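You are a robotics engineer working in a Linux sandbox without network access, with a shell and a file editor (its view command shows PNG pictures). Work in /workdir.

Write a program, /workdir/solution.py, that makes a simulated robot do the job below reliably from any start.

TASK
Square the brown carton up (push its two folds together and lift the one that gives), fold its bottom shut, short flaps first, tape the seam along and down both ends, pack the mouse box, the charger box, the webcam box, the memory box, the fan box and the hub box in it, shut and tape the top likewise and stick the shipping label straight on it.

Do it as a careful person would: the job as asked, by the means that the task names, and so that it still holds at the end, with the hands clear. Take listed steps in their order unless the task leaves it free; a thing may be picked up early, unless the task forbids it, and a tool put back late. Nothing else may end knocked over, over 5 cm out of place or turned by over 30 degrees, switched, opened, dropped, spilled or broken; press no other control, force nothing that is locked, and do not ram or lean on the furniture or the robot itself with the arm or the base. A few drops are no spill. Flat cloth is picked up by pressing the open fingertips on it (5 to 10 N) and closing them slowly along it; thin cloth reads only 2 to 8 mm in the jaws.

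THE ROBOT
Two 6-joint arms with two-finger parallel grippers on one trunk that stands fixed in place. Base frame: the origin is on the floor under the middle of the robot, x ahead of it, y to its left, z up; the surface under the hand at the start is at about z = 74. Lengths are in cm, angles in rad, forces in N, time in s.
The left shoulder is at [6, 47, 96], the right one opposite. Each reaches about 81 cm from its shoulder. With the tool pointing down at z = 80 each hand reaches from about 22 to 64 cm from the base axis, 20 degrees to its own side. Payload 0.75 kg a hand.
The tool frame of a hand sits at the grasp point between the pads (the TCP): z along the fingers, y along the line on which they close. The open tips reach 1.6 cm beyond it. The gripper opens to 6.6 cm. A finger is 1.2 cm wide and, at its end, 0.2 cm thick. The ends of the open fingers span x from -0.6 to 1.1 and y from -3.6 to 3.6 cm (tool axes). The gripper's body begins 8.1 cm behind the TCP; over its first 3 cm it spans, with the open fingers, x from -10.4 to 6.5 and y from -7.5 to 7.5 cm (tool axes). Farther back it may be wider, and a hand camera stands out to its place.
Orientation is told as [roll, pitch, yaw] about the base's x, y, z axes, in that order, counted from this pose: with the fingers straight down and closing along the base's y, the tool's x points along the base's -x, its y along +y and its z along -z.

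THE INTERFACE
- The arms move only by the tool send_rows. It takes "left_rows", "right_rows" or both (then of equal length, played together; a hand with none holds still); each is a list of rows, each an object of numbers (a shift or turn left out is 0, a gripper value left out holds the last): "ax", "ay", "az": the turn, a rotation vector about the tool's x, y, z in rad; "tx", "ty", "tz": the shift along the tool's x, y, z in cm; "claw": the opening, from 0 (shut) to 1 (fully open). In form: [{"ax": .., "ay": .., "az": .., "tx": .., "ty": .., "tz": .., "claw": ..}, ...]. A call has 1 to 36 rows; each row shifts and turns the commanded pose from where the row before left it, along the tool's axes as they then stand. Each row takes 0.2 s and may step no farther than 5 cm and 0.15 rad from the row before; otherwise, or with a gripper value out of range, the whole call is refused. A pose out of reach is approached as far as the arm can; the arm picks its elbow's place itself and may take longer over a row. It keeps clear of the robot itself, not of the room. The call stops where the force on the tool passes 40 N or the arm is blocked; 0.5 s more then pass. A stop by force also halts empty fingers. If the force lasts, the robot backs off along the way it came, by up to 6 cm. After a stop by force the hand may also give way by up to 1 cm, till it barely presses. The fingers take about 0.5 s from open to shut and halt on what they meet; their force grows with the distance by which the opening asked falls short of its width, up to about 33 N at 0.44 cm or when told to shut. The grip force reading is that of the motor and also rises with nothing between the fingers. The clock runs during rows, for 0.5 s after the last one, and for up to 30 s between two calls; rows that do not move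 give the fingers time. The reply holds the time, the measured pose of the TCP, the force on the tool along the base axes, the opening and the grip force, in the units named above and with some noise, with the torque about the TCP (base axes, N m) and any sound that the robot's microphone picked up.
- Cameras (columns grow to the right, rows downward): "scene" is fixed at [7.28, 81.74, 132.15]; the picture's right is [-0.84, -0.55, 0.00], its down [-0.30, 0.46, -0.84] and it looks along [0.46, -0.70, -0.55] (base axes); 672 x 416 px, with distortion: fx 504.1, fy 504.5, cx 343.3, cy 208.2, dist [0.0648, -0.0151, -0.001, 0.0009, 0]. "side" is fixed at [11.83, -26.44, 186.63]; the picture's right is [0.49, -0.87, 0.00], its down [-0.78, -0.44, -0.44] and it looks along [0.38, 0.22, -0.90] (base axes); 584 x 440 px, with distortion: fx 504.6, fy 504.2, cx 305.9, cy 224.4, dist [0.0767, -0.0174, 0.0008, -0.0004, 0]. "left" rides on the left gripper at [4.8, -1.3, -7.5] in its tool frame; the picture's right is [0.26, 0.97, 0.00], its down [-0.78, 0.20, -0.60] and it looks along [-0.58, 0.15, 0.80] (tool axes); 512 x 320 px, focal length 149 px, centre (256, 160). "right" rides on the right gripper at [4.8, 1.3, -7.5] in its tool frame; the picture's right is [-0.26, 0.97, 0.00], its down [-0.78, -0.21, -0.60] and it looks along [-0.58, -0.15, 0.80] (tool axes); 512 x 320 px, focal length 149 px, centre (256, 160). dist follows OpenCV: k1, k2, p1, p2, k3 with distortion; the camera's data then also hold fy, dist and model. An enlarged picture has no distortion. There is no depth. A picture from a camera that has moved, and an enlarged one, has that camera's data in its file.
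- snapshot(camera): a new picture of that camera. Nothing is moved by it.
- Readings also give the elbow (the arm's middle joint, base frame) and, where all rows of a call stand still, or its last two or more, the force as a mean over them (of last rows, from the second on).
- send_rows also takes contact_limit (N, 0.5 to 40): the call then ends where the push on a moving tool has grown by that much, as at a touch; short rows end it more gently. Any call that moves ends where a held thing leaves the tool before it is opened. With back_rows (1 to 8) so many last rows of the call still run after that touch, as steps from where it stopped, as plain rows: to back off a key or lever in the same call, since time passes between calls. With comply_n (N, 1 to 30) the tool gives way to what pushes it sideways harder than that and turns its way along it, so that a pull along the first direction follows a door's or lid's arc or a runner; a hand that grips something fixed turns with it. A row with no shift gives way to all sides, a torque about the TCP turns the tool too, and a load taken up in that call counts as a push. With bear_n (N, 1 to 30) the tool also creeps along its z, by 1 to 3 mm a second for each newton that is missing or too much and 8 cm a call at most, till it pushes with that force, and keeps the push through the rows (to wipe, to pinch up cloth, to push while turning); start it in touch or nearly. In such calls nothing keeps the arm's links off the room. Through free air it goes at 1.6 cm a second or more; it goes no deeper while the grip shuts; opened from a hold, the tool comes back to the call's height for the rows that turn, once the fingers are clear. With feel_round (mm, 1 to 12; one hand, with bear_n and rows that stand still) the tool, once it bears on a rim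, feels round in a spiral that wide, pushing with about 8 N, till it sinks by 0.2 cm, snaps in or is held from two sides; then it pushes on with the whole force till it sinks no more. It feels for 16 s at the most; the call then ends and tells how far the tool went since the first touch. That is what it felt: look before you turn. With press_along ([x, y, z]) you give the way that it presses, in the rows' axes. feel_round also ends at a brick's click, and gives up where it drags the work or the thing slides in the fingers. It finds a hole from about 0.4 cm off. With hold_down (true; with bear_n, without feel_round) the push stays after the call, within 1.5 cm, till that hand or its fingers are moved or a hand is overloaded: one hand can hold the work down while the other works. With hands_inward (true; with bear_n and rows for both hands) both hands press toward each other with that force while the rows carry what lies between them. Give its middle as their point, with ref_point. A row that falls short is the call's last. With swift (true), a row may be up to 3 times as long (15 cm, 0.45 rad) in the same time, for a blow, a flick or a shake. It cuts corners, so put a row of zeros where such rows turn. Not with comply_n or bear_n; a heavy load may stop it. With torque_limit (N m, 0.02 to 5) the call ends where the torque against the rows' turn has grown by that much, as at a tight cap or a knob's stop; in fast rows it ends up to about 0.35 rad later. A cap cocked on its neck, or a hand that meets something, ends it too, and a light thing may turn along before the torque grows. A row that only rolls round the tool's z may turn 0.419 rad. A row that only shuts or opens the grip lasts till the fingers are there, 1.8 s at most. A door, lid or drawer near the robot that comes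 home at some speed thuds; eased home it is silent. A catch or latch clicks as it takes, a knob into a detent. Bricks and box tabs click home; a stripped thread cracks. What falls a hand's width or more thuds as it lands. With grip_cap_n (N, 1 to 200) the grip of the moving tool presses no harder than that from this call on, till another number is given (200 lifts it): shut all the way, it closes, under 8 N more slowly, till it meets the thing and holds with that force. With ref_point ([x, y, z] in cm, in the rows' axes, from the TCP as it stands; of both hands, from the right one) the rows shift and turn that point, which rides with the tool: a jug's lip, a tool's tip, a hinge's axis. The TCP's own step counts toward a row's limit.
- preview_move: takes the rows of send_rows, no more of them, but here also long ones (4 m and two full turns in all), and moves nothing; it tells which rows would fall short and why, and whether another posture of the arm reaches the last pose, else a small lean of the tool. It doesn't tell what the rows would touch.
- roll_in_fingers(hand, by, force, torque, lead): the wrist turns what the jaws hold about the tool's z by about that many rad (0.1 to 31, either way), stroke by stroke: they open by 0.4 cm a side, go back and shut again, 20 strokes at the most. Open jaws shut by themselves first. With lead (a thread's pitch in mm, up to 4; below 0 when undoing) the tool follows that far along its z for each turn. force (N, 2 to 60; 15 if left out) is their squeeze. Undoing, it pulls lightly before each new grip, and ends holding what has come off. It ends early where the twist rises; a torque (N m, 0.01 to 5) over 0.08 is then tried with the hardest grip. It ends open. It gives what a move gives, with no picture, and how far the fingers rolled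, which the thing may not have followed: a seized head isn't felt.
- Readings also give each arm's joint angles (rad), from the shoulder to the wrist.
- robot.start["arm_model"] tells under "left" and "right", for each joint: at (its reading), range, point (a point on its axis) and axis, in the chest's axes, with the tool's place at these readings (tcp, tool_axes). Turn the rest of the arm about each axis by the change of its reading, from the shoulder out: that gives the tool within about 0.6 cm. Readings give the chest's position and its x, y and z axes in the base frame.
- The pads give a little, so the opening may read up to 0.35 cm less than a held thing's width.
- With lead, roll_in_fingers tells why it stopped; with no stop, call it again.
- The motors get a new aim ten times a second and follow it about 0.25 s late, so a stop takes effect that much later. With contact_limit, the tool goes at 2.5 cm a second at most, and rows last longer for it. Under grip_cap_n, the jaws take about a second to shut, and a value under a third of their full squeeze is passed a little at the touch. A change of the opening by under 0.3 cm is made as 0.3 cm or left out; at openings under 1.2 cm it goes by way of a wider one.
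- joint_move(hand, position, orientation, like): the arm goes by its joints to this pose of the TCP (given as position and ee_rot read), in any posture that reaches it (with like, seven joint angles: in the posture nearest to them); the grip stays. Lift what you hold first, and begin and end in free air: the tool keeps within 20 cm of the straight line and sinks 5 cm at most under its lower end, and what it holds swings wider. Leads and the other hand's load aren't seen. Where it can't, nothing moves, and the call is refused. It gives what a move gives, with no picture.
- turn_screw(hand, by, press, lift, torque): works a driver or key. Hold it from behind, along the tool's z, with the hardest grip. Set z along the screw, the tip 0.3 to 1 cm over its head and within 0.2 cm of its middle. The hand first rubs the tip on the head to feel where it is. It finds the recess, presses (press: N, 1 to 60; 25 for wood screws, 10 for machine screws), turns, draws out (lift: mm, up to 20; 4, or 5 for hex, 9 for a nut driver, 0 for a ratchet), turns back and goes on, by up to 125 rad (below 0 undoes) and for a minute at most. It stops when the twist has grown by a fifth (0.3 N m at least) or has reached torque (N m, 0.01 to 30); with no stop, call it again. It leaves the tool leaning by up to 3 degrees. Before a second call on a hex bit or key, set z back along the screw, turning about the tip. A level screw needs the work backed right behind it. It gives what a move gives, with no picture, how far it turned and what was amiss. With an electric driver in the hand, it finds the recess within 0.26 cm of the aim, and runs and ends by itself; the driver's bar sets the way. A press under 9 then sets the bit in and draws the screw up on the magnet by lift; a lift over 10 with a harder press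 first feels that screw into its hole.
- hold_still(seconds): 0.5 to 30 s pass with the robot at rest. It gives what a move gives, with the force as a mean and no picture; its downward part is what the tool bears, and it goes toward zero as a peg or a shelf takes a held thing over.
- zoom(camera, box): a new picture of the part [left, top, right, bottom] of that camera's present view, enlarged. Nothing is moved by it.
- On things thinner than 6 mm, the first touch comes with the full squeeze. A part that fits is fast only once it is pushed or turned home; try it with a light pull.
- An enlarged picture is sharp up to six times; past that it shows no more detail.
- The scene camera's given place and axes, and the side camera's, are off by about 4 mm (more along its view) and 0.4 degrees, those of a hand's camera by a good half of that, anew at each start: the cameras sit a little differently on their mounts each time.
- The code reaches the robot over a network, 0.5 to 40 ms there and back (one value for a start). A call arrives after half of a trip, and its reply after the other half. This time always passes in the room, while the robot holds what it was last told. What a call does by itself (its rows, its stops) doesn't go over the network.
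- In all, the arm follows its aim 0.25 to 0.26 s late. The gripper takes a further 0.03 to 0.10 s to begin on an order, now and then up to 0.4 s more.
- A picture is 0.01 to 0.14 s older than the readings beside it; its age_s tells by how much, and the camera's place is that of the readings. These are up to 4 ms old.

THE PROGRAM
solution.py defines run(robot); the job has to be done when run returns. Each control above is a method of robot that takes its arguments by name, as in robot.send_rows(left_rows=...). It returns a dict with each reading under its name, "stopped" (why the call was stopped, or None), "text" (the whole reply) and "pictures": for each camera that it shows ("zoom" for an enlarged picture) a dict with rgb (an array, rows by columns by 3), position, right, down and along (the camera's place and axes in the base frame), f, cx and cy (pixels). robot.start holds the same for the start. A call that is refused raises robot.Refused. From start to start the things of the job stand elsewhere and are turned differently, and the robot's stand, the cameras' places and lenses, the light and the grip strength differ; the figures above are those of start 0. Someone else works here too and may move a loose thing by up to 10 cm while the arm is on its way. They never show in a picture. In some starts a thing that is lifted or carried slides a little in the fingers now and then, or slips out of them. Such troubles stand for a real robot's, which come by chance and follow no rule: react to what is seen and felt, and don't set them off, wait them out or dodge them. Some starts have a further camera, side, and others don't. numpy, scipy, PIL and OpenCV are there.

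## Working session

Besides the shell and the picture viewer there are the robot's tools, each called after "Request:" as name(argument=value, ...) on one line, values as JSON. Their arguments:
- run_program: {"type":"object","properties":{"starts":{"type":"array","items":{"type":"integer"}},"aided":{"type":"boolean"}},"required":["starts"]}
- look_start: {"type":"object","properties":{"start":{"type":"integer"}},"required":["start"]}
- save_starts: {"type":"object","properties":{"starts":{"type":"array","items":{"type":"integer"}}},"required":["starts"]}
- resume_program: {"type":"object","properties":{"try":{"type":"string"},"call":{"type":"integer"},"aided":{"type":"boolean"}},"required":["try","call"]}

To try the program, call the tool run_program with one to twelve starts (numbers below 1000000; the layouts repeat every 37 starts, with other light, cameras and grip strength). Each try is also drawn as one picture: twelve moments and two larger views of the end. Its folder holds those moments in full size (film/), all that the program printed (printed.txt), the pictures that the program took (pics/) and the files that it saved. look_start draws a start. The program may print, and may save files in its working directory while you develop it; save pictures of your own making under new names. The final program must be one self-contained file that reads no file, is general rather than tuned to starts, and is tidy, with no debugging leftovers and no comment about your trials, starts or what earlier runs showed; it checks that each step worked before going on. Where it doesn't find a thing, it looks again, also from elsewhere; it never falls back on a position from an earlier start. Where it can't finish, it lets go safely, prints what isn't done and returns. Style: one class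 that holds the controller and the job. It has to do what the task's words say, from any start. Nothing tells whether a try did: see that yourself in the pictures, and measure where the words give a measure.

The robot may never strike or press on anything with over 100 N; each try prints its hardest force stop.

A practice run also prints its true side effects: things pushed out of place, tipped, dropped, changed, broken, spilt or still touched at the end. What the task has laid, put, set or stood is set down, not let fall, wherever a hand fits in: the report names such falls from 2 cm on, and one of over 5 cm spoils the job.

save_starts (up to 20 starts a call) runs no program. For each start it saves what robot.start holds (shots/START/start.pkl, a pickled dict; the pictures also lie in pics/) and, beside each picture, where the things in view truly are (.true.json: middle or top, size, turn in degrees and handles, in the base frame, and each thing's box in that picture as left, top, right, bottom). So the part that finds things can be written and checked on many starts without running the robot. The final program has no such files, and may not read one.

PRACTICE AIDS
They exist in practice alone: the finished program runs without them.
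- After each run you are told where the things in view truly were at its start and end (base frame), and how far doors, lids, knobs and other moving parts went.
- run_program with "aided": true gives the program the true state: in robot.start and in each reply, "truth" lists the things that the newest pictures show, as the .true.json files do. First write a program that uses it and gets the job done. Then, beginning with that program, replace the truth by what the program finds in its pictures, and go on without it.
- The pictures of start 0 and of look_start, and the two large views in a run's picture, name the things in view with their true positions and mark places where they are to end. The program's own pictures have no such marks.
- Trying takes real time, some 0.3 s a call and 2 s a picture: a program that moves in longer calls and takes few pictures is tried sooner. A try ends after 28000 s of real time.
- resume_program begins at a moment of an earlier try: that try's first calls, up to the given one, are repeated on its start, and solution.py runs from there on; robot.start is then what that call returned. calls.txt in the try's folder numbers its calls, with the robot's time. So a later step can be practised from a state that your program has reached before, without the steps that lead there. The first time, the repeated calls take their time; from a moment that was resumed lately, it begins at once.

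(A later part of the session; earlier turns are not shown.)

```bash
cd /workdir && for s in 422 425 430; do echo "=== $s"; grep -vE "MISS" runs/129_start$s/log.txt | grep -E -B4 -A9 "ERROR" | grep -v "heard: rip" | cut -c1-215 | head -70; done; W=150 H=110 python3 ver.py 129
```

```text
=== 422
STEP 9 pack the fan box  call 492 t 758 real 713
   496 spot fan fan [53.35 51.09 75.2 ] yaw 59.5 q0.96 c0.52 moved 0.1 | err [-0.05 -0.31  0.  ] -0.5 tilt 0 | hover:1286 close_in:1294 take_box:1462
   503 spot fan fan [53.35 51.1  75.2 ] yaw 59.1 q0.96 c0.47 moved 0.0 | err [-0.05 -0.3   0.  ] -0.9 tilt 0 | close_in:1297 take_box:1462 pack:1565
  STOPPED 506 stopped in row 3 (left hand): the held thing left the tool; the commanded pose is now the measured one
ERROR 9 506 RuntimeError('the arm stopped short (stopped in row 3 (left hand): the held thing left the tool; the commanded pose is now the measured one)') ['pack:1565', 'take_box:1475', 'move:1075', 'heed:965']
RECOVER 506
   515 spot fan fan [50.89 42.17 75.2 ] yaw 117.6 q0.94 c0.14 moved 9.5 | err [ -4.31 -11.33  -1.5 ] -30.4 tilt 90 | <genexpr>:1245 spot_fallen:1246 find_fallen:1276
   515 spot fan fan [49.74 41.26 76.1 ] yaw 122.9 q0.96 c0.07 moved 10.7 | err [ -5.46 -12.24  -0.6 ] -25.1 tilt 90 | <genexpr>:1245 spot_fallen:1246 find_fallen:1276
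   515 spot fan fan [55.03 53.03 76.63] yaw -32.9 q0.98 c0.69 moved 2.3 | err [-0.17 -0.47 -0.07] -0.9 tilt 90 | <genexpr>:1245 spot_fallen:1246 find_fallen:1276
   515 spot fan fan [55.04 53.04 76.59] yaw -133.8 q0.97 c0.70 moved 2.3 | err [-0.16 -0.46 -0.11] -11.8 tilt 90 | <genexpr>:1245 spot_fallen:1246 find_fallen:1276
   521 spot carton crate [37.77  5.84 79.2 ] yaw 0.2 [  0.   0.  -0. -87. -90.] q0.97 c0.65 moved 0.3 | err [-0.1  -0.11  0.  ] 0.2 bat=-88 | recover:2236 recover:2371 <genexpr>:2255
   530 spot fan fan [57.38 56.48 76.58] yaw -33.2 q1.00 c0.61 moved 4.2 | err [-0.02 -0.22 -0.12] 0.8 tilt 90 | <genexpr>:1245 spot_fallen:1246 find_fallen:1276
   530 spot fan fan [57.38 56.46 76.6 ] yaw 45.1 q1.00 c0.61 moved 4.1 | err [-0.02 -0.24 -0.1 ] -10.9 tilt 90 | <genexpr>:1245 spot_fallen:1246 find_fallen:1276
STEP 9 pack the fan box  call 530 t 810 real 752
   534 spot fan fan [57.38 56.52 76.58] yaw -32.7 q0.99 c0.66 moved 0.0 | err [-0.02 -0.18 -0.12] 1.3 tilt 90 | hover:1286 close_in:1294 take_box:1462
ERROR 9 534 RuntimeError('the fan box does not lie flat') ['pack:1561', 'move_box:1535', 'take_box:1462', 'close_in:1294', 'hover:1286', 'find:1265']
RECOVER 534
   543 spot carton crate [37.77  5.84 79.2 ] yaw 0.3 [  0.   0.  -0. -87. -90.] q0.96 c0.66 moved 0.0 | err [-0.09 -0.11  0.  ] 0.3 bab=90 bat=-88 baw=90 leb=90 let=1 lew=90 rib=90 | recover:2236 recover:2371 <genex
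   550 spot fan fan [59.66 59.95 76.58] yaw -31.7 q0.99 c0.64 moved 4.1 | err [-0.04 -0.25 -0.12] 3.3 tilt 90 | <genexpr>:1245 spot_fallen:1246 find_fallen:1276
   550 spot fan fan [59.65 59.95 76.58] yaw 70.3 q1.00 c0.64 moved 4.1 | err [-0.05 -0.25 -0.12] 15.3 tilt 90 | <genexpr>:1245 spot_fallen:1246 find_fallen:1276
STEP 9 pack the fan box  call 550 t 852 real 780
ERROR 9 550 RuntimeError('neither hand can take the fan box') ['pack:1561', 'move_box:1537']
RECOVER 550
   558 spot carton crate [37.76  5.84 79.2 ] yaw 0.2 [  0.   0.  -0. -87. -90.] q0.96 c0.68 moved 0.0 | err [-0.11 -0.11  0.  ] 0.2 bat=-88 | recover:2236 recover:2371 <genexpr>:2255
   564 spot fan fan [61.84 63.54 76.55] yaw -31.4 q0.98 c0.71 moved 4.2 | err [-0.06 -0.26 -0.15] 4.6 tilt 90 | <genexpr>:1245 spot_fallen:1246 find_fallen:1276
   564 spot fan fan [61.85 63.54 76.55] yaw 65.4 q0.98 c0.70 moved 4.2 | err [-0.05 -0.26 -0.15] 11.4 tilt 90 | <genexpr>:1245 spot_fallen:1246 find_fallen:1276
STEP 9 pack the fan box  call 564 t 882 real 805
   568 spot fan fan [61.82 63.52 76.55] yaw -31.5 q0.98 c0.74 moved 0.0 | err [-0.08 -0.28 -0.15] 4.5 tilt 90 | hover:1286 close_in:1294 take_box:1462
ERROR 9 568 RuntimeError('the fan box does not lie flat') ['pack:1561', 'move_box:1535', 'take_box:1462', 'close_in:1294', 'hover:1286', 'find:1265']
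RECOVER 568
   577 spot carton crate [37.77  5.85 79.2 ] yaw 0.2 [  0.   0.  -0. -87. -90.] q0.97 c0.67 moved 0.0 | err [-0.1 -0.1  0. ] 0.2 bab=90 bat=-88 baw=90 let=1 lew=90 | recover:2236 recover:2371 <genexpr>:2255
   586 spot fan fan [63.92 66.92 75.2 ] yaw -121.6 q0.93 c0.64 moved 4.0 | err [-0.08 -0.38  0.  ] -0.6 tilt 0 | <genexpr>:1245 spot_fallen:1246 find_fallen:1276
   586 spot fan fan [63.71 66.61 76.1 ] yaw -31.6 q0.78 c0.52 moved 3.6 | err [-0.29 -0.69  0.9 ] -0.6 tilt 0 | <genexpr>:1245 spot_fallen:1246 find_fallen:1276
   586 spot fan fan [64.09 66.74 75.27] yaw 69.5 q0.93 c0.46 moved 4.1 | err [ 0.09 -0.56  0.07] 10.5 tilt 0 | <genexpr>:1245 spot_fallen:1246 find_fallen:1276
   586 spot fan fan [64.02 66.75 75.25] yaw -19.1 q0.93 c0.49 moved 4.1 | err [ 0.02 -0.55  0.05] 11.9 tilt 0 | <genexpr>:1245 spot_fallen:1246 find_fallen:1276
   586 spot fan fan [63.64 67.02 74.76] yaw 66.0 q0.91 c0.45 moved 4.3 | err [-0.36 -0.28 -0.44] 7.0 tilt 0 | <genexpr>:1245 spot_fallen:1246 find_fallen:1276
   586 spot fan fan [63.98 66.94 74.58] yaw -31.1 q0.89 c0.48 moved 4.4 | err [-0.02 -0.36 -0.62] -0.1 tilt 0 | <genexpr>:1245 spot_fallen:1246 find_fallen:1276
STEP 9 pack the fan box  call 586 t 924 real 835
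=== 425
   427 gauge hub slid [-0.15 -0.02 -0.01] [ 0.2  0.8 -0.5] w 3.49 | err [ 0.09  0.18 -0.04] -1.7 tilt 25 | pack:1573
STEP 9 pack the fan box  call 448 t 721 real 695
   452 spot fan fan [52.84 29.87 75.2 ] yaw -3.4 q0.97 c0.48 moved 0.1 | err [0.34 0.17 0.  ] -0.4 tilt 0 | hover:1286 close_in:1294 take_box:1462
   457 spot fan fan [54.7  34.41 75.2 ] yaw -18.0 q0.91 c0.32 moved 4.9 | err [ 0.8  -0.49  0.  ] -12.0 tilt 0 | close_in:1297 take_box:1462 pack:1565
ERROR 9 457 RuntimeError('a pose is out of reach') ['pack:1565', 'take_box:1462', 'close_in:1294', 'hover:1285', 'approach:1170']
RECOVER 457
   466 spot carton crate [37.62  6.21 79.2 ] yaw -0.9 [  0.   1.  -0. -87. -90.] q0.95 c0.57 moved 0.2 | err [0.29 0.26 0.  ] -0.9 bab=90 bat=-88 baw=89 frb=90 leb=90 let=1 lew=91 | recover:2236 recover:2371 <genexp
STEP 9 pack the fan box  call 466 t 745 real 709
   470 spot fan fan [54.24 35.01 75.2 ] yaw 83.2 q1.00 c0.64 moved 0.8 | err [0.34 0.11 0.  ] -0.8 tilt 0 | hover:1286 close_in:1294 take_box:1462
   475 spot fan fan [54.21 35.   75.2 ] yaw 83.5 q1.00 c0.61 moved 0.0 | err [0.31 0.1  0.  ] -0.5 tilt 0 | close_in:1297 take_box:1462 pack:1565
   482 spot carton crate [37.6   6.21 79.2 ] yaw -1.1 [  0.   1.  -0. -87. -90.] q0.94 c0.58 moved 0.0 | err [0.25 0.26 0.  ] -1.1 bab=90 bat=-88 baw=89 frb=90 leb=90 let=1 lew=91 rit=0 riw=91 | pack:1571
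   486 gauge fan slid [-0.1   0.01 -0.1 ] [ 0.2  0.7 -0.1] w 5.18 | err [0.14 0.11 0.01] -0.5 tilt 25 | pack:1573
STEP 10 pack the memory box  call 508 t 780 real 737
   512 spot memory memory [36.45 38.4  75.  ] yaw -0.9 q0.99 c0.54 moved 0.1 | err [0.25 0.2  0.  ] -0.9 tilt 0 | hover:1286 close_in:1294 take_box:1462
=== 430
STEP 11 pack the webcam box  call 583 t 844 real 778
   587 spot webcam webcam [51.85 42.87 76.3 ] yaw -61.0 q1.00 c0.69 moved 0.0 | err [-0.05  0.17  0.  ] -0.0 tilt 0 | hover:1286 close_in:1294 take_box:1462
   592 spot webcam webcam [51.83 42.88 76.3 ] yaw -61.0 q1.00 c0.76 moved 0.0 | err [-0.07  0.18  0.  ] -0.0 tilt 0 | close_in:1297 take_box:1462 pack:1565
  STOPPED 595 stopped in row 3 (left hand): the held thing left the tool; the commanded pose is now the measured one
ERROR 11 595 RuntimeError('the arm stopped short (stopped in row 3 (left hand): the held thing left the tool; the commanded pose is now the measured one)') ['pack:1565', 'take_box:1475', 'move:1075', 'heed:965']
RECOVER 595
   604 spot webcam webcam [51.9  42.32 76.3 ] yaw -60.8 q0.95 c0.66 moved 0.5 | err [-0.1   0.22  0.  ] 0.2 tilt 0 | <genexpr>:1245 spot_fallen:1246 find_fallen:1276
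   604 spot webcam webcam [51.65 41.94 77.2 ] yaw -60.8 q0.73 c0.51 moved 0.9 | err [-0.35 -0.16  0.9 ] 0.2 tilt 0 | <genexpr>:1245 spot_fallen:1246 find_fallen:1276
   604 spot webcam webcam [51.87 42.35 76.41] yaw -60.4 q0.88 c0.66 moved 0.5 | err [-0.13  0.25  0.11] 0.6 tilt 0 | <genexpr>:1245 spot_fallen:1246 find_fallen:1276
   604 spot webcam webcam [51.95 42.35 76.04] yaw -61.7 q0.83 c0.62 moved 1.7 | err [-0.05  0.25 -0.26] -0.7 tilt 0 | <genexpr>:1245 spot_fallen:1246 find_fallen:1276
   610 spot carton crate [37.71  5.78 79.2 ] yaw -0.2 [  0.  -0.  -0. -90. -90.] q0.92 c0.60 moved 0.0 | err [-0.03  0.13  0.  ] -0.2 bat=-90 | recover:2236 recover:2371 <genexpr>:2255
STEP 11 pack the webcam box  call 610 t 881 real 814
   614 spot webcam webcam [51.86 42.3  76.3 ] yaw -61.1 q1.00 c0.70 moved 0.0 | err [-0.14  0.2   0.  ] -0.1 tilt 0 | hover:1286 close_in:1294 take_box:1462
   618 spot webcam webcam [51.85 42.29 76.3 ] yaw -61.1 q1.00 c0.74 moved 0.0 | err [-0.15  0.19  0.  ] -0.1 tilt 0 | close_in:1297 take_box:1462 pack:1565
--
   842 gauge gun slid [1.06 0.04 0.09] [-1.1  1.4  2.1] w 2.21 | err [-0.25 -0.03 -0.21] 0.3 tilt 89 | gauge_gun:1978 tape_end:2026 tape_seam:2083
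    845 right hand out of reach, approached as far as the arm can: row 1 (row 1: the arm would meet the robot's body; short by 0.1 cm and 0.052 rad)
ERROR 16 845 RuntimeError('the arm stopped short (out of reach)') ['tape_seam:2083', 'tape_end:2025', 'move:1075', 'heed:965']
RECOVER 845
    850 heard: snap
   853 gauge gun slid [-0.09  0.27 -0.56] [-0.3  3.8 -0.1] w 2.18 | err [-0.17 -0.06  0.24] 4.8 tilt 93 | gauge_gun:1978 put_gun_back:1983 free_hand:2193
   859 spot gun gun [ 43.09 -25.19  76.9 ] yaw 1.5 q0.96 c0.51 moved 0.2 | err [-0.11  0.21  0.  ] -0.5 tilt 0 | let_go_of_gun:1948 put_gun_back:1986 free_hand:2193
   865 spot carton crate [35.01 -5.6  79.2 ] yaw 3.1 [ 1. 90. 90. 90. 90.] q0.71 c0.59 moved 3.0 | err [-0.12  0.16  0.  ] 0.1 bat=90 frb=90 frt=90 leb=90 let=90 lew=91 | recover:2236 recover:2371 <genexpr>:2255
STEP 16 shut and tape the top  call 865 t 1208 real 1093
   871 spot carton crate [34.96 -5.55 79.2 ] yaw 3.1 [ 1. 90. 90. 90. 90.] q0.65 c0.56 moved 0.1 | err [-0.18  0.2   0.  ] 0.1 bab=90 bat=90 baw=89 frt=90 let=90 rit=90 riw=91 | hover:1286 close_long_flaps:1800 tape
   879 spot carton crate [35.05 -5.62 79.2 ] yaw 3.4 [ 1. 90. 90. 90. 90.] q0.63 c0.48 moved 0.1 | err [-0.05  0.04  0.  ] 0.4 bab=90 bat=90 baw=89 frb=90 frt=90 let=90 lew=91 rit=90 riw=91 | close_long_flaps:1805 t
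   887 spot gun gun [ 43.08 -25.23  76.9 ] yaw 2.0 q0.94 c0.58 moved 0.0 | err [-0.12  0.17  0.  ] -0.0 tilt 0 | hover:1286 close_in:1294 grip_gun:1933
```

View /workdir/v/ver.png

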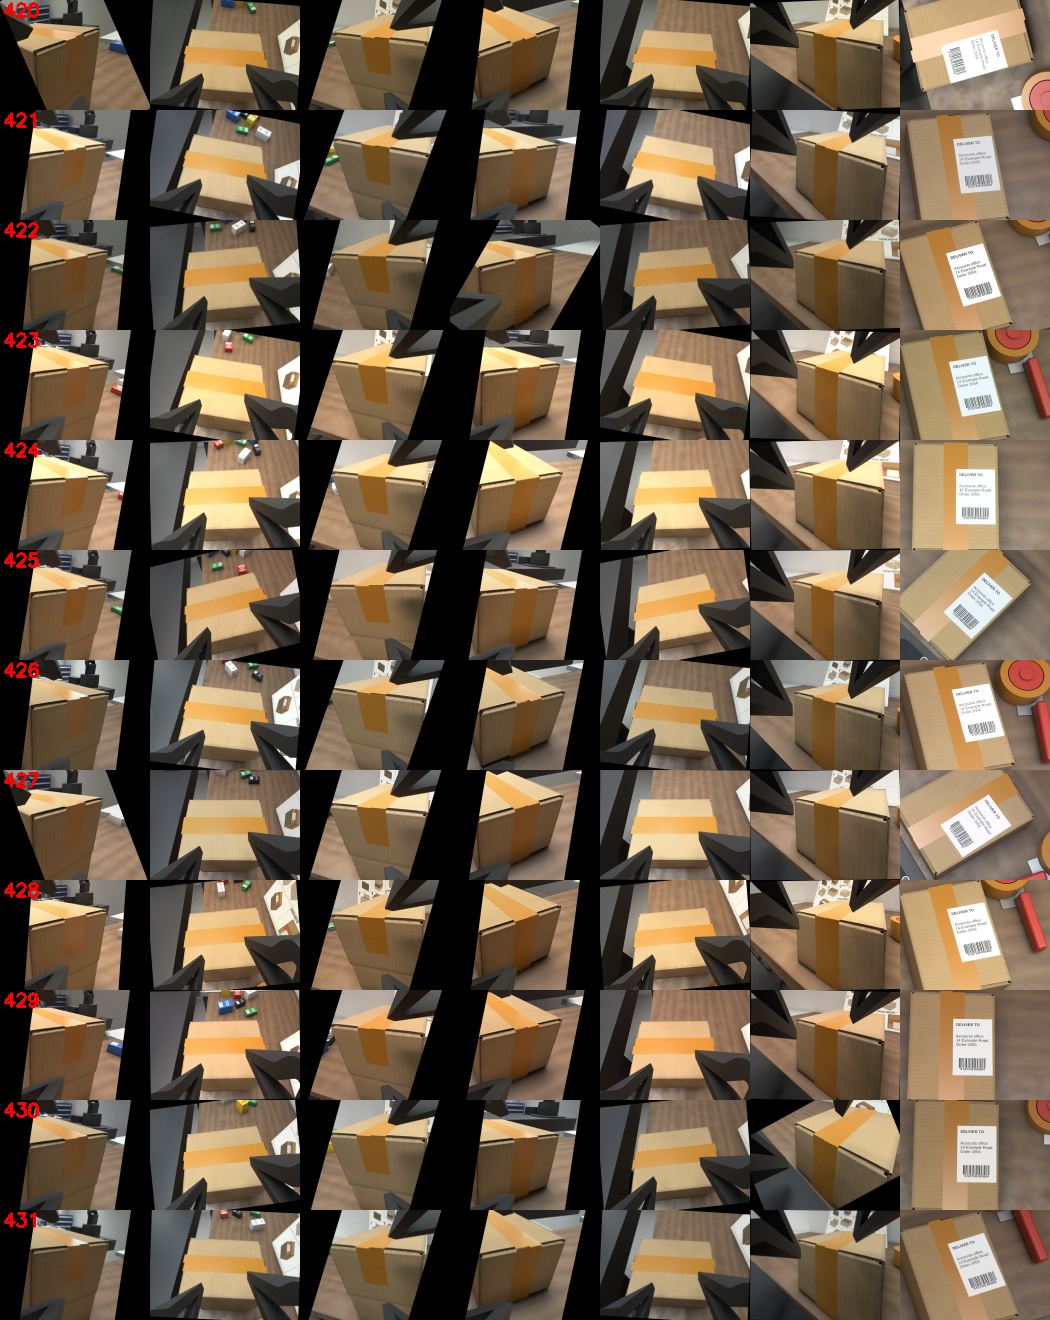

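```bash
cd /workdir && wc -l p/*.py && grep -n "def " p/g_job.py && ls runs | tail -15
```

```text
   249 p/a_geo.py
    99 p/b_things.py
   344 p/c_see.py
   168 p/d_poses.py
   315 p/e_arms.py
   192 p/f_look.py
   893 p/g_job.py
  2260 total
3:    def lay_out_work(self):
23:    def work_room(self):
29:    def room_for(self, hand, pose, opening, others, spare=.8):
38:    def best_grasp(self, hand, name):
52:    def packing_grasp(self, name, things):
63:    def in_the_way(self, name, things):
67:    def free_places(self, name):
85:    def handover_places(self, name):
93:    def take_box(self, hand, name, grasp, opening):
113:    def set_box_down(self, hand):
128:    def lower_box(self, hand, pose):
138:    def lay_flat(self, name):
157:    def move_box(self, names):
171:    def make_room(self):
179:    def in_carton(self, name):
183:    def pack(self, name):
225:    def lower_into_carton(self, pose):
229:    def nudge_to_wall(self, let_go, carton):
242:    def check_packed(self, name):
250:    def touch(self, hand, frames):
261:    def drag_carton(self):
278:            def at(rise, *frames):
291:    def break_open(self):
316:    def bend_past_square(self, push):
332:    def square_up(self):
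351:    def pinch(self, hand):
360:    def grip_flap(self, hand):
366:    def let_go_of_flap(self, hand):
370:    def carry_tube(self, hand, poses):
374:    def stand_up(self):
385:    def fold_short_flap(self, hand):
405:    def fold_bottom_short_flaps(self):
421:    def close_long_flaps(self):
446:    def check_seam(self):
457:    def clamp_and_turn(self, start, end, height):
459:        def both(*steps):
469:    def turn_over(self):
486:    def bend_flaps(self, pose_at, angles, seconds, leave):
498:    def spread_long_flaps(self):
504:    def fold_top_short_flaps(self):
512:    def shove_to_tape_place(self):
525:    def hanging_place(self):
528:    def rearing_way(self, homes, order):
536:        def way_along(home, swing, length, angle):
547:        def merit(way):
563:    def grip_gun(self, load):
576:    def let_go_of_gun(self, pose):
582:    def slide_gun_home(self):
592:    def take_gun(self):
597:    def move_gun(self, poses, speed, frame=(np.zeros(3), np.eye(3))):
600:    def gauge_gun(self, side=-1):
612:    def put_gun_back(self):
620:    def roll(self, speed, *steps):
631:    def roller_height(self):
634:    def feel_roller(self):
639:    def tape_end(self, side, tilt, torque):
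668:    def check_tape(self):
696:    def tape_seam(self):
724:    def take_label(self):
729:        def way(swing):
733:        def merit(swing):
750:    def peel_label(self):
758:    def lay_label(self):
776:    def press_label(self):
791:    def steps(self):
809:    def back_off(self, hand):
820:    def free_hand(self, hand):
838:    def fetch_carton(self):
857:    def recover(self):
874:    def attempt(self, *actions):
884:    def work(self):
892:def run(robot):
128_start417
128_start418
128_start419
129_start420
129_start421
129_start422
129_start423
129_start424
129_start425
129_start426
129_start427
129_start428
129_start429
129_start430
129_start431
```

```bash
cd /workdir && cat p/g_job.py | sed -n 1,420p
```

```text
    # ------------------------------------------------------------ the boxes

    def lay_out_work(self):
        """Chooses the places where the carton is opened, stood up, taped and packed, clear of the tape gun.

        If the gun lies too far left for the arm to hold it out over the carton, it is to move over a little.
        """
        gun, feeder = self.things['gun'], solids_of(self.things['feeder'])
        solids = solids_of(gun)
        edge = corners(solids)[..., 1].max()
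        shift = np.clip(edge + 16, 0, min(3.8, gap_between(lattice(solids, 1), feeder) - 1)) if edge > -14.5 else 0
        self.gun_home, edge = shifted(gun.pose, -shift * ACROSS), edge - shift
        hand_edge = hand_points(compose(self.gun_home, AT_HANDLE), ROUND_HANDLE)[:, 1].max()
        self.stand_place = vec(38.3, max(0, edge + 16), 0)
        self.tape_place = vec(37.6, max(-6, edge + 10, hand_edge + 9.6), 0)
        self.packing_place = vec(37.5, np.clip(edge + 24, 6, 9.5), 0)
        for y in max(9, edge + 31) + np.arange(10):
            self.flat_place = vec(44.3, y, TABLE), turn(UP * np.radians(-100))
            hand = hand_points(compose(self.flat_place, at_fold(-1, 28.5, .1, .55)), FULL_OPENING)
            if gap_between(hand + shift * ACROSS, solids) > 1:
                break

    def work_room(self):
        """The room that the carton and the left hand need."""
        y = self.flat_place[0][1]
        return np.array([block((0, -90, 70), (110, max(27, y + 16), 99)), block((0, 0, 77), (110, y + 19, 99)),
                         block((28, 0, 78), (44, 47, 99))])

    def room_for(self, hand, pose, opening, others, spare=.8):
        """How much room the hand has at a box, up to 1 cm; below zero if it cannot get there with reach to spare."""
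        farther = shifted(pose, spare * unit(pose[0] - SHOULDER[hand]))
        if self.leeway(hand, [shifted(pose, 8 * UP), shifted(farther, 8 * UP), farther, pose])[0] < .18:
            return -1
        points = hand_points(pose, opening)
        return min(1, gap_between(points, np.vstack([PLATFORM, others])),
                   points[-len(BODY_POINTS):, 2].min() - TABLE - .5)

    def best_grasp(self, hand, name):
        """The cost, the pose in the box's axes and the opening of the best way to take a box."""
        item, size, others, best = self.things[name], BOXES[name], self.solids(name), (9, None, None)
        for lean, flip in itertools.product(LEANS, range(4)):
            if awkwardness(lean) >= best[0]:
                break
            for shift in {0, -np.sign(lean[0]) * (size[flip % 2] / 2 - 1.6)}:
                way = gripping(size, flip, .5, shift, *lean)
                room = self.room_for(hand, compose(item.pose, way[0]), way[1], others) if way else -1
                cost = awkwardness(lean) + .02 * abs(shift) + 2 * (1 - room)
                if room > .1 and cost < best[0]:
                    best = cost, *way
        return best

    def packing_grasp(self, name, things):
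        """The box's pose, turned so that it can be taken for packing, and how it is taken; None if it cannot."""
        plan, size, names = PACKING[name], BOXES[name], list(PACKING)
        grasp, opening = gripping(size, 2, plan.lift, plan.shift)
        later = names[names.index(name) + 1:] + ['carton']
        others = np.vstack([solids_of(item) for other, item in things.items() if other in later])
        poses = [compose(things[name].pose, (0 * UP, turn(UP * SQUARE * flip)))
                 for flip in range(0, 4, 1 if size[0] == size[1] else 2)]
        rooms = [self.room_for(LEFT, compose(pose, grasp), opening, others) for pose in poses]
        return (poses[np.argmax(rooms)], grasp, opening) if max(rooms) > .4 else None

    def in_the_way(self, name, things):
        points = lattice(solids_of(things[name]), 2)
        return gap_between(points, self.work_room()) < 0 or not self.packing_grasp(name, things)

    def free_places(self, name):
        """Poses on the table where the box is out of the way and can be taken for packing."""
        size, found = BOXES[name], []
        others = np.vstack([self.solids(name), grown(self.work_room(), -.7)])
        places = grid(vec(46, 52.5, TABLE + size[2] / 2), 13.5, 22.5, 1.5).reshape(-1, 3)
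        off_wood = np.clip(places[:, 1] + 6 - self.wood_end, 0, 6) * (3 if name == 'charger' else .3)
        for yaw in np.radians(np.arange(0, 180, 30)):
            points = lattice(solids_of(thing(name, 0 * UP, yaw)), 2.5)
            gaps = distances((places[:, None] + points).reshape(-1, 3), others).min(0).reshape(len(places), -1).min(1)
            costs = np.abs(gaps - 2.8) + np.interp(places[:, 1], (30, 54, 64, 75), (1, 0, 0, 3)) + off_wood
            found += [(cost, place, yaw) for cost, gap, place in zip(costs, gaps, places) if gap > 1.5]
        rest = {other: item for other, item in self.things.items() if other != name}
        settled = [other for other in BOXES if other in rest and not self.in_the_way(other, rest)]
        for _, place, yaw in sorted(found, key=lambda entry: entry[0]):
            things = {**rest, name: thing(name, place, yaw)}
            if all(self.packing_grasp(other, things) for other in [name] + settled):
                yield from ((place, turn(UP * angle)) for angle in (yaw, yaw + np.pi))

    def handover_places(self, name):
        """Poses on top of the flat carton where the left hand can take over a box from the right one."""
        carton = self.things['carton'].pose
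        places = [compose(carton, (vec(u, v, 1.15 + BOXES[name][2] / 2), np.eye(3)))[0] for u in range(0, 17, 2)
                  for v in (-4, 0, 4)]
        for place in sorted(places, key=lambda place: norm(place[:2] - (40, 4))):
            yield from ((place, turn(UP * yaw)) for yaw in np.radians(np.arange(0, 360, 30)))

    def take_box(self, hand, name, grasp, opening):
        frame = self.close_in(hand, name, grasp, opening, 3)
        if self.room_for(hand, compose(frame, grasp), opening, self.solids(name), 0) < -.1:
            raise RuntimeError(f'there is no room for the fingers at the {name} box')
        self.move({hand: [grasp]}, 6, frame)
        if norm(self.lag(hand)) > 1.2:
            raise RuntimeError(f'the fingers do not get round the {name} box')
        self.grip(hand, 0)
        place, axes = compose(inverse(self.at(hand)), frame)
        across = np.abs(axes[1, :2]).argmax()
        if not BOXES[name][across] - .55 < self.width(hand) < opening - .3:
            raise RuntimeError(f'the {name} box is not in the fingers')
        self.things[name].pose, self.taken_from = compose(self.at(hand), (place * (1, 0, 1), axes)), frame
        self.hold(hand, name, 1.)
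        self.move({hand: [shifted(self.aim(hand), 7 * UP)]}, 12)
        if self.width(hand) < BOXES[name][across] + .2:
            flush = turn(np.cross(axes[:, across], ACROSS * np.sign(axes[1, across]))) @ axes
            self.things[name].pose = compose(self.at(hand), (place * (1, 0, 1), flush))
            self.hold(hand, name, 1.)

    def set_box_down(self, hand):
        """Sets the held box down out of the way, or within the reach of the left hand; else back where it lay."""
        name = self.arm[hand].held
        opening, others = min(FULL_OPENING, self.width(hand) + 1.5), self.solids(name)
        places = self.free_places(name) if hand == LEFT else self.handover_places(name)
        roomy = (place for place in places if self.room_for(hand, self.holding(hand, place), opening, others) > .3)
        place = next(roomy, self.taken_from)
        pose = self.holding(hand, place)
        self.approach(hand, [shifted(pose, 8 * UP), pose])
        self.lower_box(hand, pose)
        self.release(hand, opening)
        self.things[name].pose = place
        self.move({hand: [shifted(pose, 7 * UP)]}, 12)
        self.find(name, [hand])

    def lower_box(self, hand, pose):
        """One that has swung down in the fingers touches early, and is laid over on the end that it touches with."""
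        if self.lower(hand, shifted(pose, 2 * UP)):
            self.settle(hand, within=.3)
        else:
            back = -np.copysign(1, self.arm[hand].grasp[0][0]) * unit(at_height(pose[1][:, 0], 0))
            rise = self.aim(hand)[0][2] - pose[0][2]
            self.move({hand: [shifted(pose, rise * mix(UP, back, angle)) for angle in (.3, .6, .9)]}, 3)
        self.move({hand: [pose]}, 4)

    def lay_flat(self, name):
        """Pushes a box that stands on edge, or leans on another thing, toward the side where there is more room."""
        (place, axes), others = self.things[name].pose, self.solids(name)
        ends = corners(solids_of(self.things[name])).reshape(-1, 3)
        height, way = np.ptp(ends[:, 2]), unit(at_height(axes[:, 2], 0))
        ways = sorted((way, -way), key=lambda way: -gap_between(at_height(place + 5 * way, TABLE + 1)[None], others))
        for way, lean, hand, flip in itertools.product(ways, (0, .3, .6), HANDS, (1, -1)):
            fingers = mix(-UP, unit(at_height(place - SHOULDER[hand], 0)), lean), flip * np.cross(way, UP)
            behind = np.ptp(ends @ way) / 2 + 1.5
            run = [fingertips(at_height(place + along * way, TABLE + rise), *fingers) for along, rise in
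                   ((-behind, height + 4), (-behind, .85 * height), (2.5, .6 * height), (2.5, height + 5))]
            if all(self.room_for(hand, pose, 0, others) > .3 for pose in run[1:3]):
                self.approach(hand, run, opening=0)
                self.settle(hand)
                self.move({hand: run[1:]}, 4)
                self.find_fallen(name, hand)
                return
        raise RuntimeError(f'neither hand can lay the {name} box flat')

    def move_box(self, names):
        """Moves the one of these boxes that is easiest to take; if they are hemmed in, the box nearest to them."""
        points = np.vstack([lattice(solids_of(self.things[name]), 2) for name in names])
        gaps = {name: gap_between(points, solids_of(item)) for name, item in self.things.items() if name in BOXES}
        neighbours = [[name] for name in sorted(gaps, key=gaps.get) if name not in names and gaps[name] < 6]
        for choice, hand in itertools.product([names] + neighbours, HANDS):
            name, (_, grasp, opening) = min(((name, self.best_grasp(hand, name)) for name in choice),
                                            key=lambda entry: entry[1][0])
            if grasp:
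                self.park(*(other for other in HANDS if other != hand))
                self.take_box(hand, name, grasp, opening)
                return self.set_box_down(hand)
        raise RuntimeError(f'neither hand can take the {names[0]} box')

    def make_room(self):
        for _ in range(2 * len(BOXES)):
            names = [name for name in BOXES if self.in_the_way(name, self.things)]
            if not names:
                return self.slide_gun_home()
            self.move_box(names)
        raise RuntimeError('the boxes are still in the way')

    def in_carton(self, name):
        place = compose(inverse(self.things['carton'].pose), self.things[name].pose)[0]
        return (np.abs(place) < (HALF_LENGTH, HALF_WIDTH, SHORT_HINGE - 1)).all()

    def pack(self, name):
        """Sets a box down in the carton. One that has fallen in is set down anew if the fingers can get at it."""
        plan = PACKING[name]
        self.park(RIGHT)
        if self.in_carton(name) and (upset(self.things[name]) or not self.best_grasp(LEFT, name)[1]):
            del self.things[name]
            return
        for _ in BOXES:
            if way := self.packing_grasp(name, self.things):
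                break
            self.move_box([name])
        else:
            raise RuntimeError(f'the {name} box cannot be taken for packing')
        self.things[name].pose, grasp, opening = way
        self.take_box(LEFT, name, grasp, opening)
        carton, planned = self.things['carton'].pose, compose(packed(name), grasp)
        height = CARRYING_HEIGHT - carton[0][2]
        over = lifted(shifted(planned, plan.aside * ACROSS), height)
        entry = vec(over[0][0] / 2, 19, height), over[1]
        self.approach(LEFT, [entry, over, planned], carton)
        carton = self.find('carton', [LEFT]).pose
        self.move({LEFT: [over]}, 15, carton)
        self.gauge(LEFT, vec(.7, .05, .7, .02, .15, .02))
        slid = self.arm[LEFT].grasp[0] - inverse(grasp)[0]
        if norm(slid) > 1.2 or norm(turn_of(self.arm[LEFT].grasp[1] @ grasp[1])) > .2:
            raise RuntimeError(f'the {name} box has slid in the fingers')
        goal = shifted(planned, -planned[1] @ slid)
        above = shifted(goal, (5.6 if plan.aside else 4) * UP)
        self.lower_into_carton(shifted(above, plan.aside * ACROSS))
        self.settle(LEFT, within=.15)
        self.move({LEFT: [above]}, 4, carton)
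        self.lower_into_carton(goal)
        self.release(LEFT, self.width(LEFT) + .9)
        lying = plan.place + (FLOOR + BOXES[name][2] / 2) * UP, turn(UP * heading(plan.way))
        self.things[name].pose = compose(carton, lying)
        if name == 'webcam':
            carton = self.nudge_to_wall(goal, carton)
        self.move({LEFT: [lifted(goal, height)]}, 10, carton)
        self.check_packed(name)
        del self.things[name]
        self.move({LEFT: [entry]}, 15, carton)

    def lower_into_carton(self, pose):
        if not self.lower(LEFT, compose(self.things['carton'].pose, pose)):
            raise RuntimeError(f'the {self.arm[LEFT].held} box does not go down into the carton')

    def nudge_to_wall(self, let_go, carton):
        """Pushes the box that was just let go up to the left wall, which leaves room for a long one beside it."""
        along = (let_go[0] + TIP * let_go[1][:, 2])[0]
        over, beside, pushed = ((vec(along, across, FLOOR + height) - TIP * let_go[1][:, 2], let_go[1])
                                for across, height in ((0, 7), (0, 3.4), (3.2, 3.4)))
        self.move({LEFT: [shifted(let_go, 4 * UP), over]}, 10, carton)
        self.grip(LEFT, 0)
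        carton = self.find('carton', [LEFT]).pose
        self.move({LEFT: [over]}, 10, carton)
        self.settle(LEFT)
        self.move({LEFT: [beside, pushed, shifted(pushed, -ACROSS), over]}, 4, carton)
        return carton

    def check_packed(self, name):
        item = self.things[name]
        views = self.look(item.pose[0], 9, [LEFT])
        if max(search(item, [view], [evidence(view, item, self.solids(name))], 2, [0])[1] for view in views) < .2:
            raise RuntimeError(f'the {name} box does not lie at its place in the carton')

    # ------------------------------------------------------------ squaring the carton up

    def touch(self, hand, frames):
        """A pose of the fingertips on the flat carton that they can keep while it slides through these poses."""
        middle, along = (0, range(-8, 3, 2)) if hand == LEFT else (22, range(20, 25, 2))
        for u, v in sorted(itertools.product(along, range(-10, 11, 2)), key=lambda at: np.hypot(at[0] - middle, at[1])):
            for lean in 0, .1:
                pose = fingertips(vec(u, v, 1.1), mix(-UP, SIDE[hand] * AHEAD, lean), -ACROSS)
                run = [compose(frame, shifted(pose, rise * UP)) for frame in frames for rise in (5, 0)]
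                if min(place[0] for place, _ in run) > min(31, frames[0][0][0]) and self.posture(hand, run) is not None:
                    return pose
        return None

    def drag_carton(self):
        """Slides the flat carton, under the fingertips, to where both hands have room at its folds."""
        for _ in range(5):
            start, end = self.things['carton'].pose, self.flat_place
            askew = norm(turn_of(start[1] @ end[1].T)) > .08
            if norm(start[0] - end[0]) < 1.5 and not askew:
                return
            between = start[0] + (end[0] - start[0]) * ACROSS, start[1]
            ways = [(HANDS, [between, end]), (HANDS, [(start[0], end[1])]),
                    ([LEFT], [between, (end[0] - 5 * AHEAD, start[1])])]
            for hands, frames in ways if askew else [([LEFT], [between, (end[0], start[1])])]:
                touches = {hand: self.touch(hand, [start] + frames) for hand in hands}
                if all(touches.values()):
                    break
            else:
                raise RuntimeError('the flat carton is out of reach')

            def at(rise, *frames):
                return {hand: [compose(frame, shifted(pose, rise * UP)) for frame in frames]
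                        for hand, pose in touches.items()}

            start = self.hover('carton', {hand: [shifted(pose, 5 * UP), pose] for hand, pose in touches.items()}, 3)
            self.move(at(1.5, start), 10)
            self.move(at(-.7, start), 3)
            self.move(at(-.7, *frames), 4)
            self.move(at(5, frames[-1]), 4)
            self.things['carton'].pose = frames[-1]
            self.find('carton', hands)
        raise RuntimeError('the flat carton does not come along')

    def break_open(self):
        """Pushes the two folds together and lifts the right one, then brings the carton nearer to the right arm."""
        runs = {LEFT: [at_fold(1, -12.5, 7, .35), at_fold(1, -11, .2, .35)],
                RIGHT: [at_fold(-1, 28.5, 7, .55), at_fold(-1, 28.5, .1, .55), under_wall(75)]}
        frame = self.hover('carton', runs, FULL_OPENING)
        self.move({LEFT: [at_fold(1, -12.5, 1, .35)], RIGHT: [at_fold(-1, 28.5, 1, .55)]}, 8, frame)
        self.settle(*HANDS)
        self.move({LEFT: [at_fold(1, -12.3, .3, .35), at_fold(1, -11.2, .35, .35)],
                   RIGHT: [at_fold(-1, 28.1, .4, .55), at_fold(-1, 26.1, .45, .55)]}, 2, frame)
        lift = [at_fold(-1, 25.2, 1.8, .55), at_fold(-1, 24.4, 3.6, .6), under_wall(18, 15.5, 2.2)]
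        self.move({RIGHT: lift}, 2, frame)
        rise = (25, 15, 1.9), (35, 14.5, 1.3), (45, 14, .9), (55, 14, .6), (65, 14, .6), (78, 14, .6)
        backing = (.5, .35), (.75, .35), (1.2, .35), (1.7, .35), (1.85, .47), (2, .7)
        self.move({LEFT: [at_fold(1, -11, *step) for step in backing],
                   RIGHT: [under_wall(*step) for step in rise]}, 4, frame)
        frame = shifted(frame, min(0, self.stand_place[1] + 11 - frame[0][1]) * ACROSS)
        self.move({LEFT: [at_fold(1, -11, *backing[-1])], RIGHT: [under_wall(*rise[-1])]}, 4, frame)
        self.wait(3)
        self.move({RIGHT: [under_wall(angle, 14) for angle in (60, 45, 30, 21)]}, 5, frame)
        self.move({LEFT: [at_fold(1, -14, 5, .6), at_fold(1, -16, 14, .5)]}, 10, frame)
        carton = self.things['carton']
        carton.pose, carton.angles[0] = frame, min(carton.angles[0], np.radians(58))
        if self.find('carton', HANDS, [0]).angles[0] > np.radians(78):
            raise RuntimeError('neither fold gives')

    def bend_past_square(self, push):
        """Pins the lying carton down, and holds its wall at this angle till the creases have set."""
        frame = self.hover('carton', {LEFT: [pinning(8, 3.6), pinning(0)]}, 0)
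        self.move({LEFT: [pinning(4, 2.5), pinning(2, .6)]}, 8, frame)
        self.settle(LEFT, within=.3)
        self.move({LEFT: [pinning(1.3), pinning(-.2)]}, 3, frame)
        angles = np.linspace(80 - np.degrees(self.things['carton'].angles[0]), push, 16)
        sweep = [under_wall(angles[0], 18)] + [under_wall(angle) for angle in angles]
        self.approach(RIGHT, sweep, frame, FULL_OPENING)
        self.move({RIGHT: sweep}, 8, frame)
        self.wait(10)
        self.move({RIGHT: [under_wall(angle) for angle in np.linspace(push, 60, 10)]}, 8, frame)
        self.move({LEFT: [pinning(2), pinning(6, 3.6), pinning(20, 3.6)],
                   RIGHT: [under_wall(55, radius) for radius in (14, 17, 22)]}, 8, frame)
        self.things['carton'].angles[0] = 0

    def square_up(self):
        if self.things['carton'].angles[0] > np.radians(78):
            self.drag_carton()
        self.break_open()
        push = 142.
        for _ in range(5):
            self.bend_past_square(push)
            carton = self.find('carton', [RIGHT], [0])
            if carton.angles[0] < np.radians(2.5):
                place, axes = compose(carton.pose, lying_middle(carton.angles[0]))
                self.things['carton'] = thing('tube', place, 0, carton.angles, axes)
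                return
            if carton.angles[0] > np.radians(20):
                break
            push += min(np.degrees(carton.angles[0]), 6)
        raise RuntimeError('the carton does not stay square')

    # ------------------------------------------------------------ folding

    def pinch(self, hand):
        """Takes the tube by the flap of its left wall."""
        side = SIDE[hand]
        frame = self.hover('carton', {hand: [pinching(side, 5.5), pinching(side)]}, 5)
        self.move({hand: [pinching(side, 3)]}, 10, frame)
        self.settle(hand)
        self.move({hand: [pinching(side)]}, 6, frame)
        self.grip_flap(hand)

    def grip_flap(self, hand):
        self.grip(hand, 0)
        if not .1 < self.width(hand) < .6:
            raise RuntimeError('the flap is not in the fingers')
        self.hold(hand, 'carton')

    def let_go_of_flap(self, hand):
        self.release(hand, 4.6)
        self.move({hand: [compose(self.aim(hand), (-6 * UP, np.eye(3)))]}, 10)

    def carry_tube(self, hand, poses):
        self.move({hand: [compose(pose, pinching(SIDE[hand])) for pose in poses[:-1]]}, 8)
        self.move({hand: [compose(poses[-1], pinching(SIDE[hand]))]}, 4)

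    def stand_up(self):
        self.park(LEFT)
        self.pinch(RIGHT)
        place, axes = self.things['carton'].pose
        standing = self.stand_place + (TABLE + REST_HEIGHT['tube'] + .1) * UP, turn(-UP * SQUARE)
        halfway = at_height((place + standing[0]) / 2, 92), axes @ turn(-.5 * AHEAD)
        self.carry_tube(RIGHT, [(place + 4 * UP, axes), halfway, shifted(standing, 4 * UP), standing])
        self.let_go_of_flap(RIGHT)
        self.things['carton'].pose = shifted(standing, -.1 * UP)
        self.find('carton', [RIGHT], [0])

    def fold_short_flap(self, hand):
        """Bends a short flap of the tube in, so far that it stays shut, while the other hand holds the tube."""
        side, index = SIDE[hand], 2 if hand == LEFT else 1
        out = -side * AHEAD
        start = shifted(at_short_corner(side, 0, 6.8, 6.55), 1.5 * out)
        for push in 161, 165, 168:
            sweep = [at_short_corner(side, *step) for step in ((50, 6.3), (70, 5.5), (90,), (115,), (135,), (push,))]
            frame = self.things['carton'].pose
            self.approach(hand, [shifted(start, 6 * UP + 1.5 * out), start] + sweep, frame, 0)
            self.move({hand: [start]}, 12, frame)
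            self.settle(hand)
            self.move({hand: [at_short_corner(side, angle, 6.8, 6.55) for angle in (0, 25)]}, 3, frame)
            self.move({hand: sweep}, 8, frame)
            self.wait(16)
            self.move({hand: [at_short_corner(side, *step) for step in ((120,), (90,), (40,), (15, 12))]}, 10, frame)
            self.things['carton'].angles[index] = np.radians(87)
            if self.find('carton', [hand], [0, index]).angles[index] > np.radians(82):
                return
        raise RuntimeError('a short flap does not stay down')

    def fold_bottom_short_flaps(self):
        self.pinch(RIGHT)
        self.fold_short_flap(LEFT)
        self.let_go_of_flap(RIGHT)
        self.park(RIGHT)
        self.pinch(LEFT)
        self.fold_short_flap(RIGHT)
        self.park(RIGHT)
        place = self.things['carton'].pose[0]
        poses = [(place + 1.5 * UP, turn(UP * np.radians(yaw))) for yaw in (-90, -60, -30, 0)]
        end = at_height(self.tape_place, TABLE + REST_HEIGHT['tube']), poses[-1][1]
        self.carry_tube(LEFT, poses + [shifted(end, 1.5 * UP), end])
        self.let_go_of_flap(LEFT)
        self.things['carton'].pose = self.carton_home = end
        self.find('carton', [LEFT], [0])
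```

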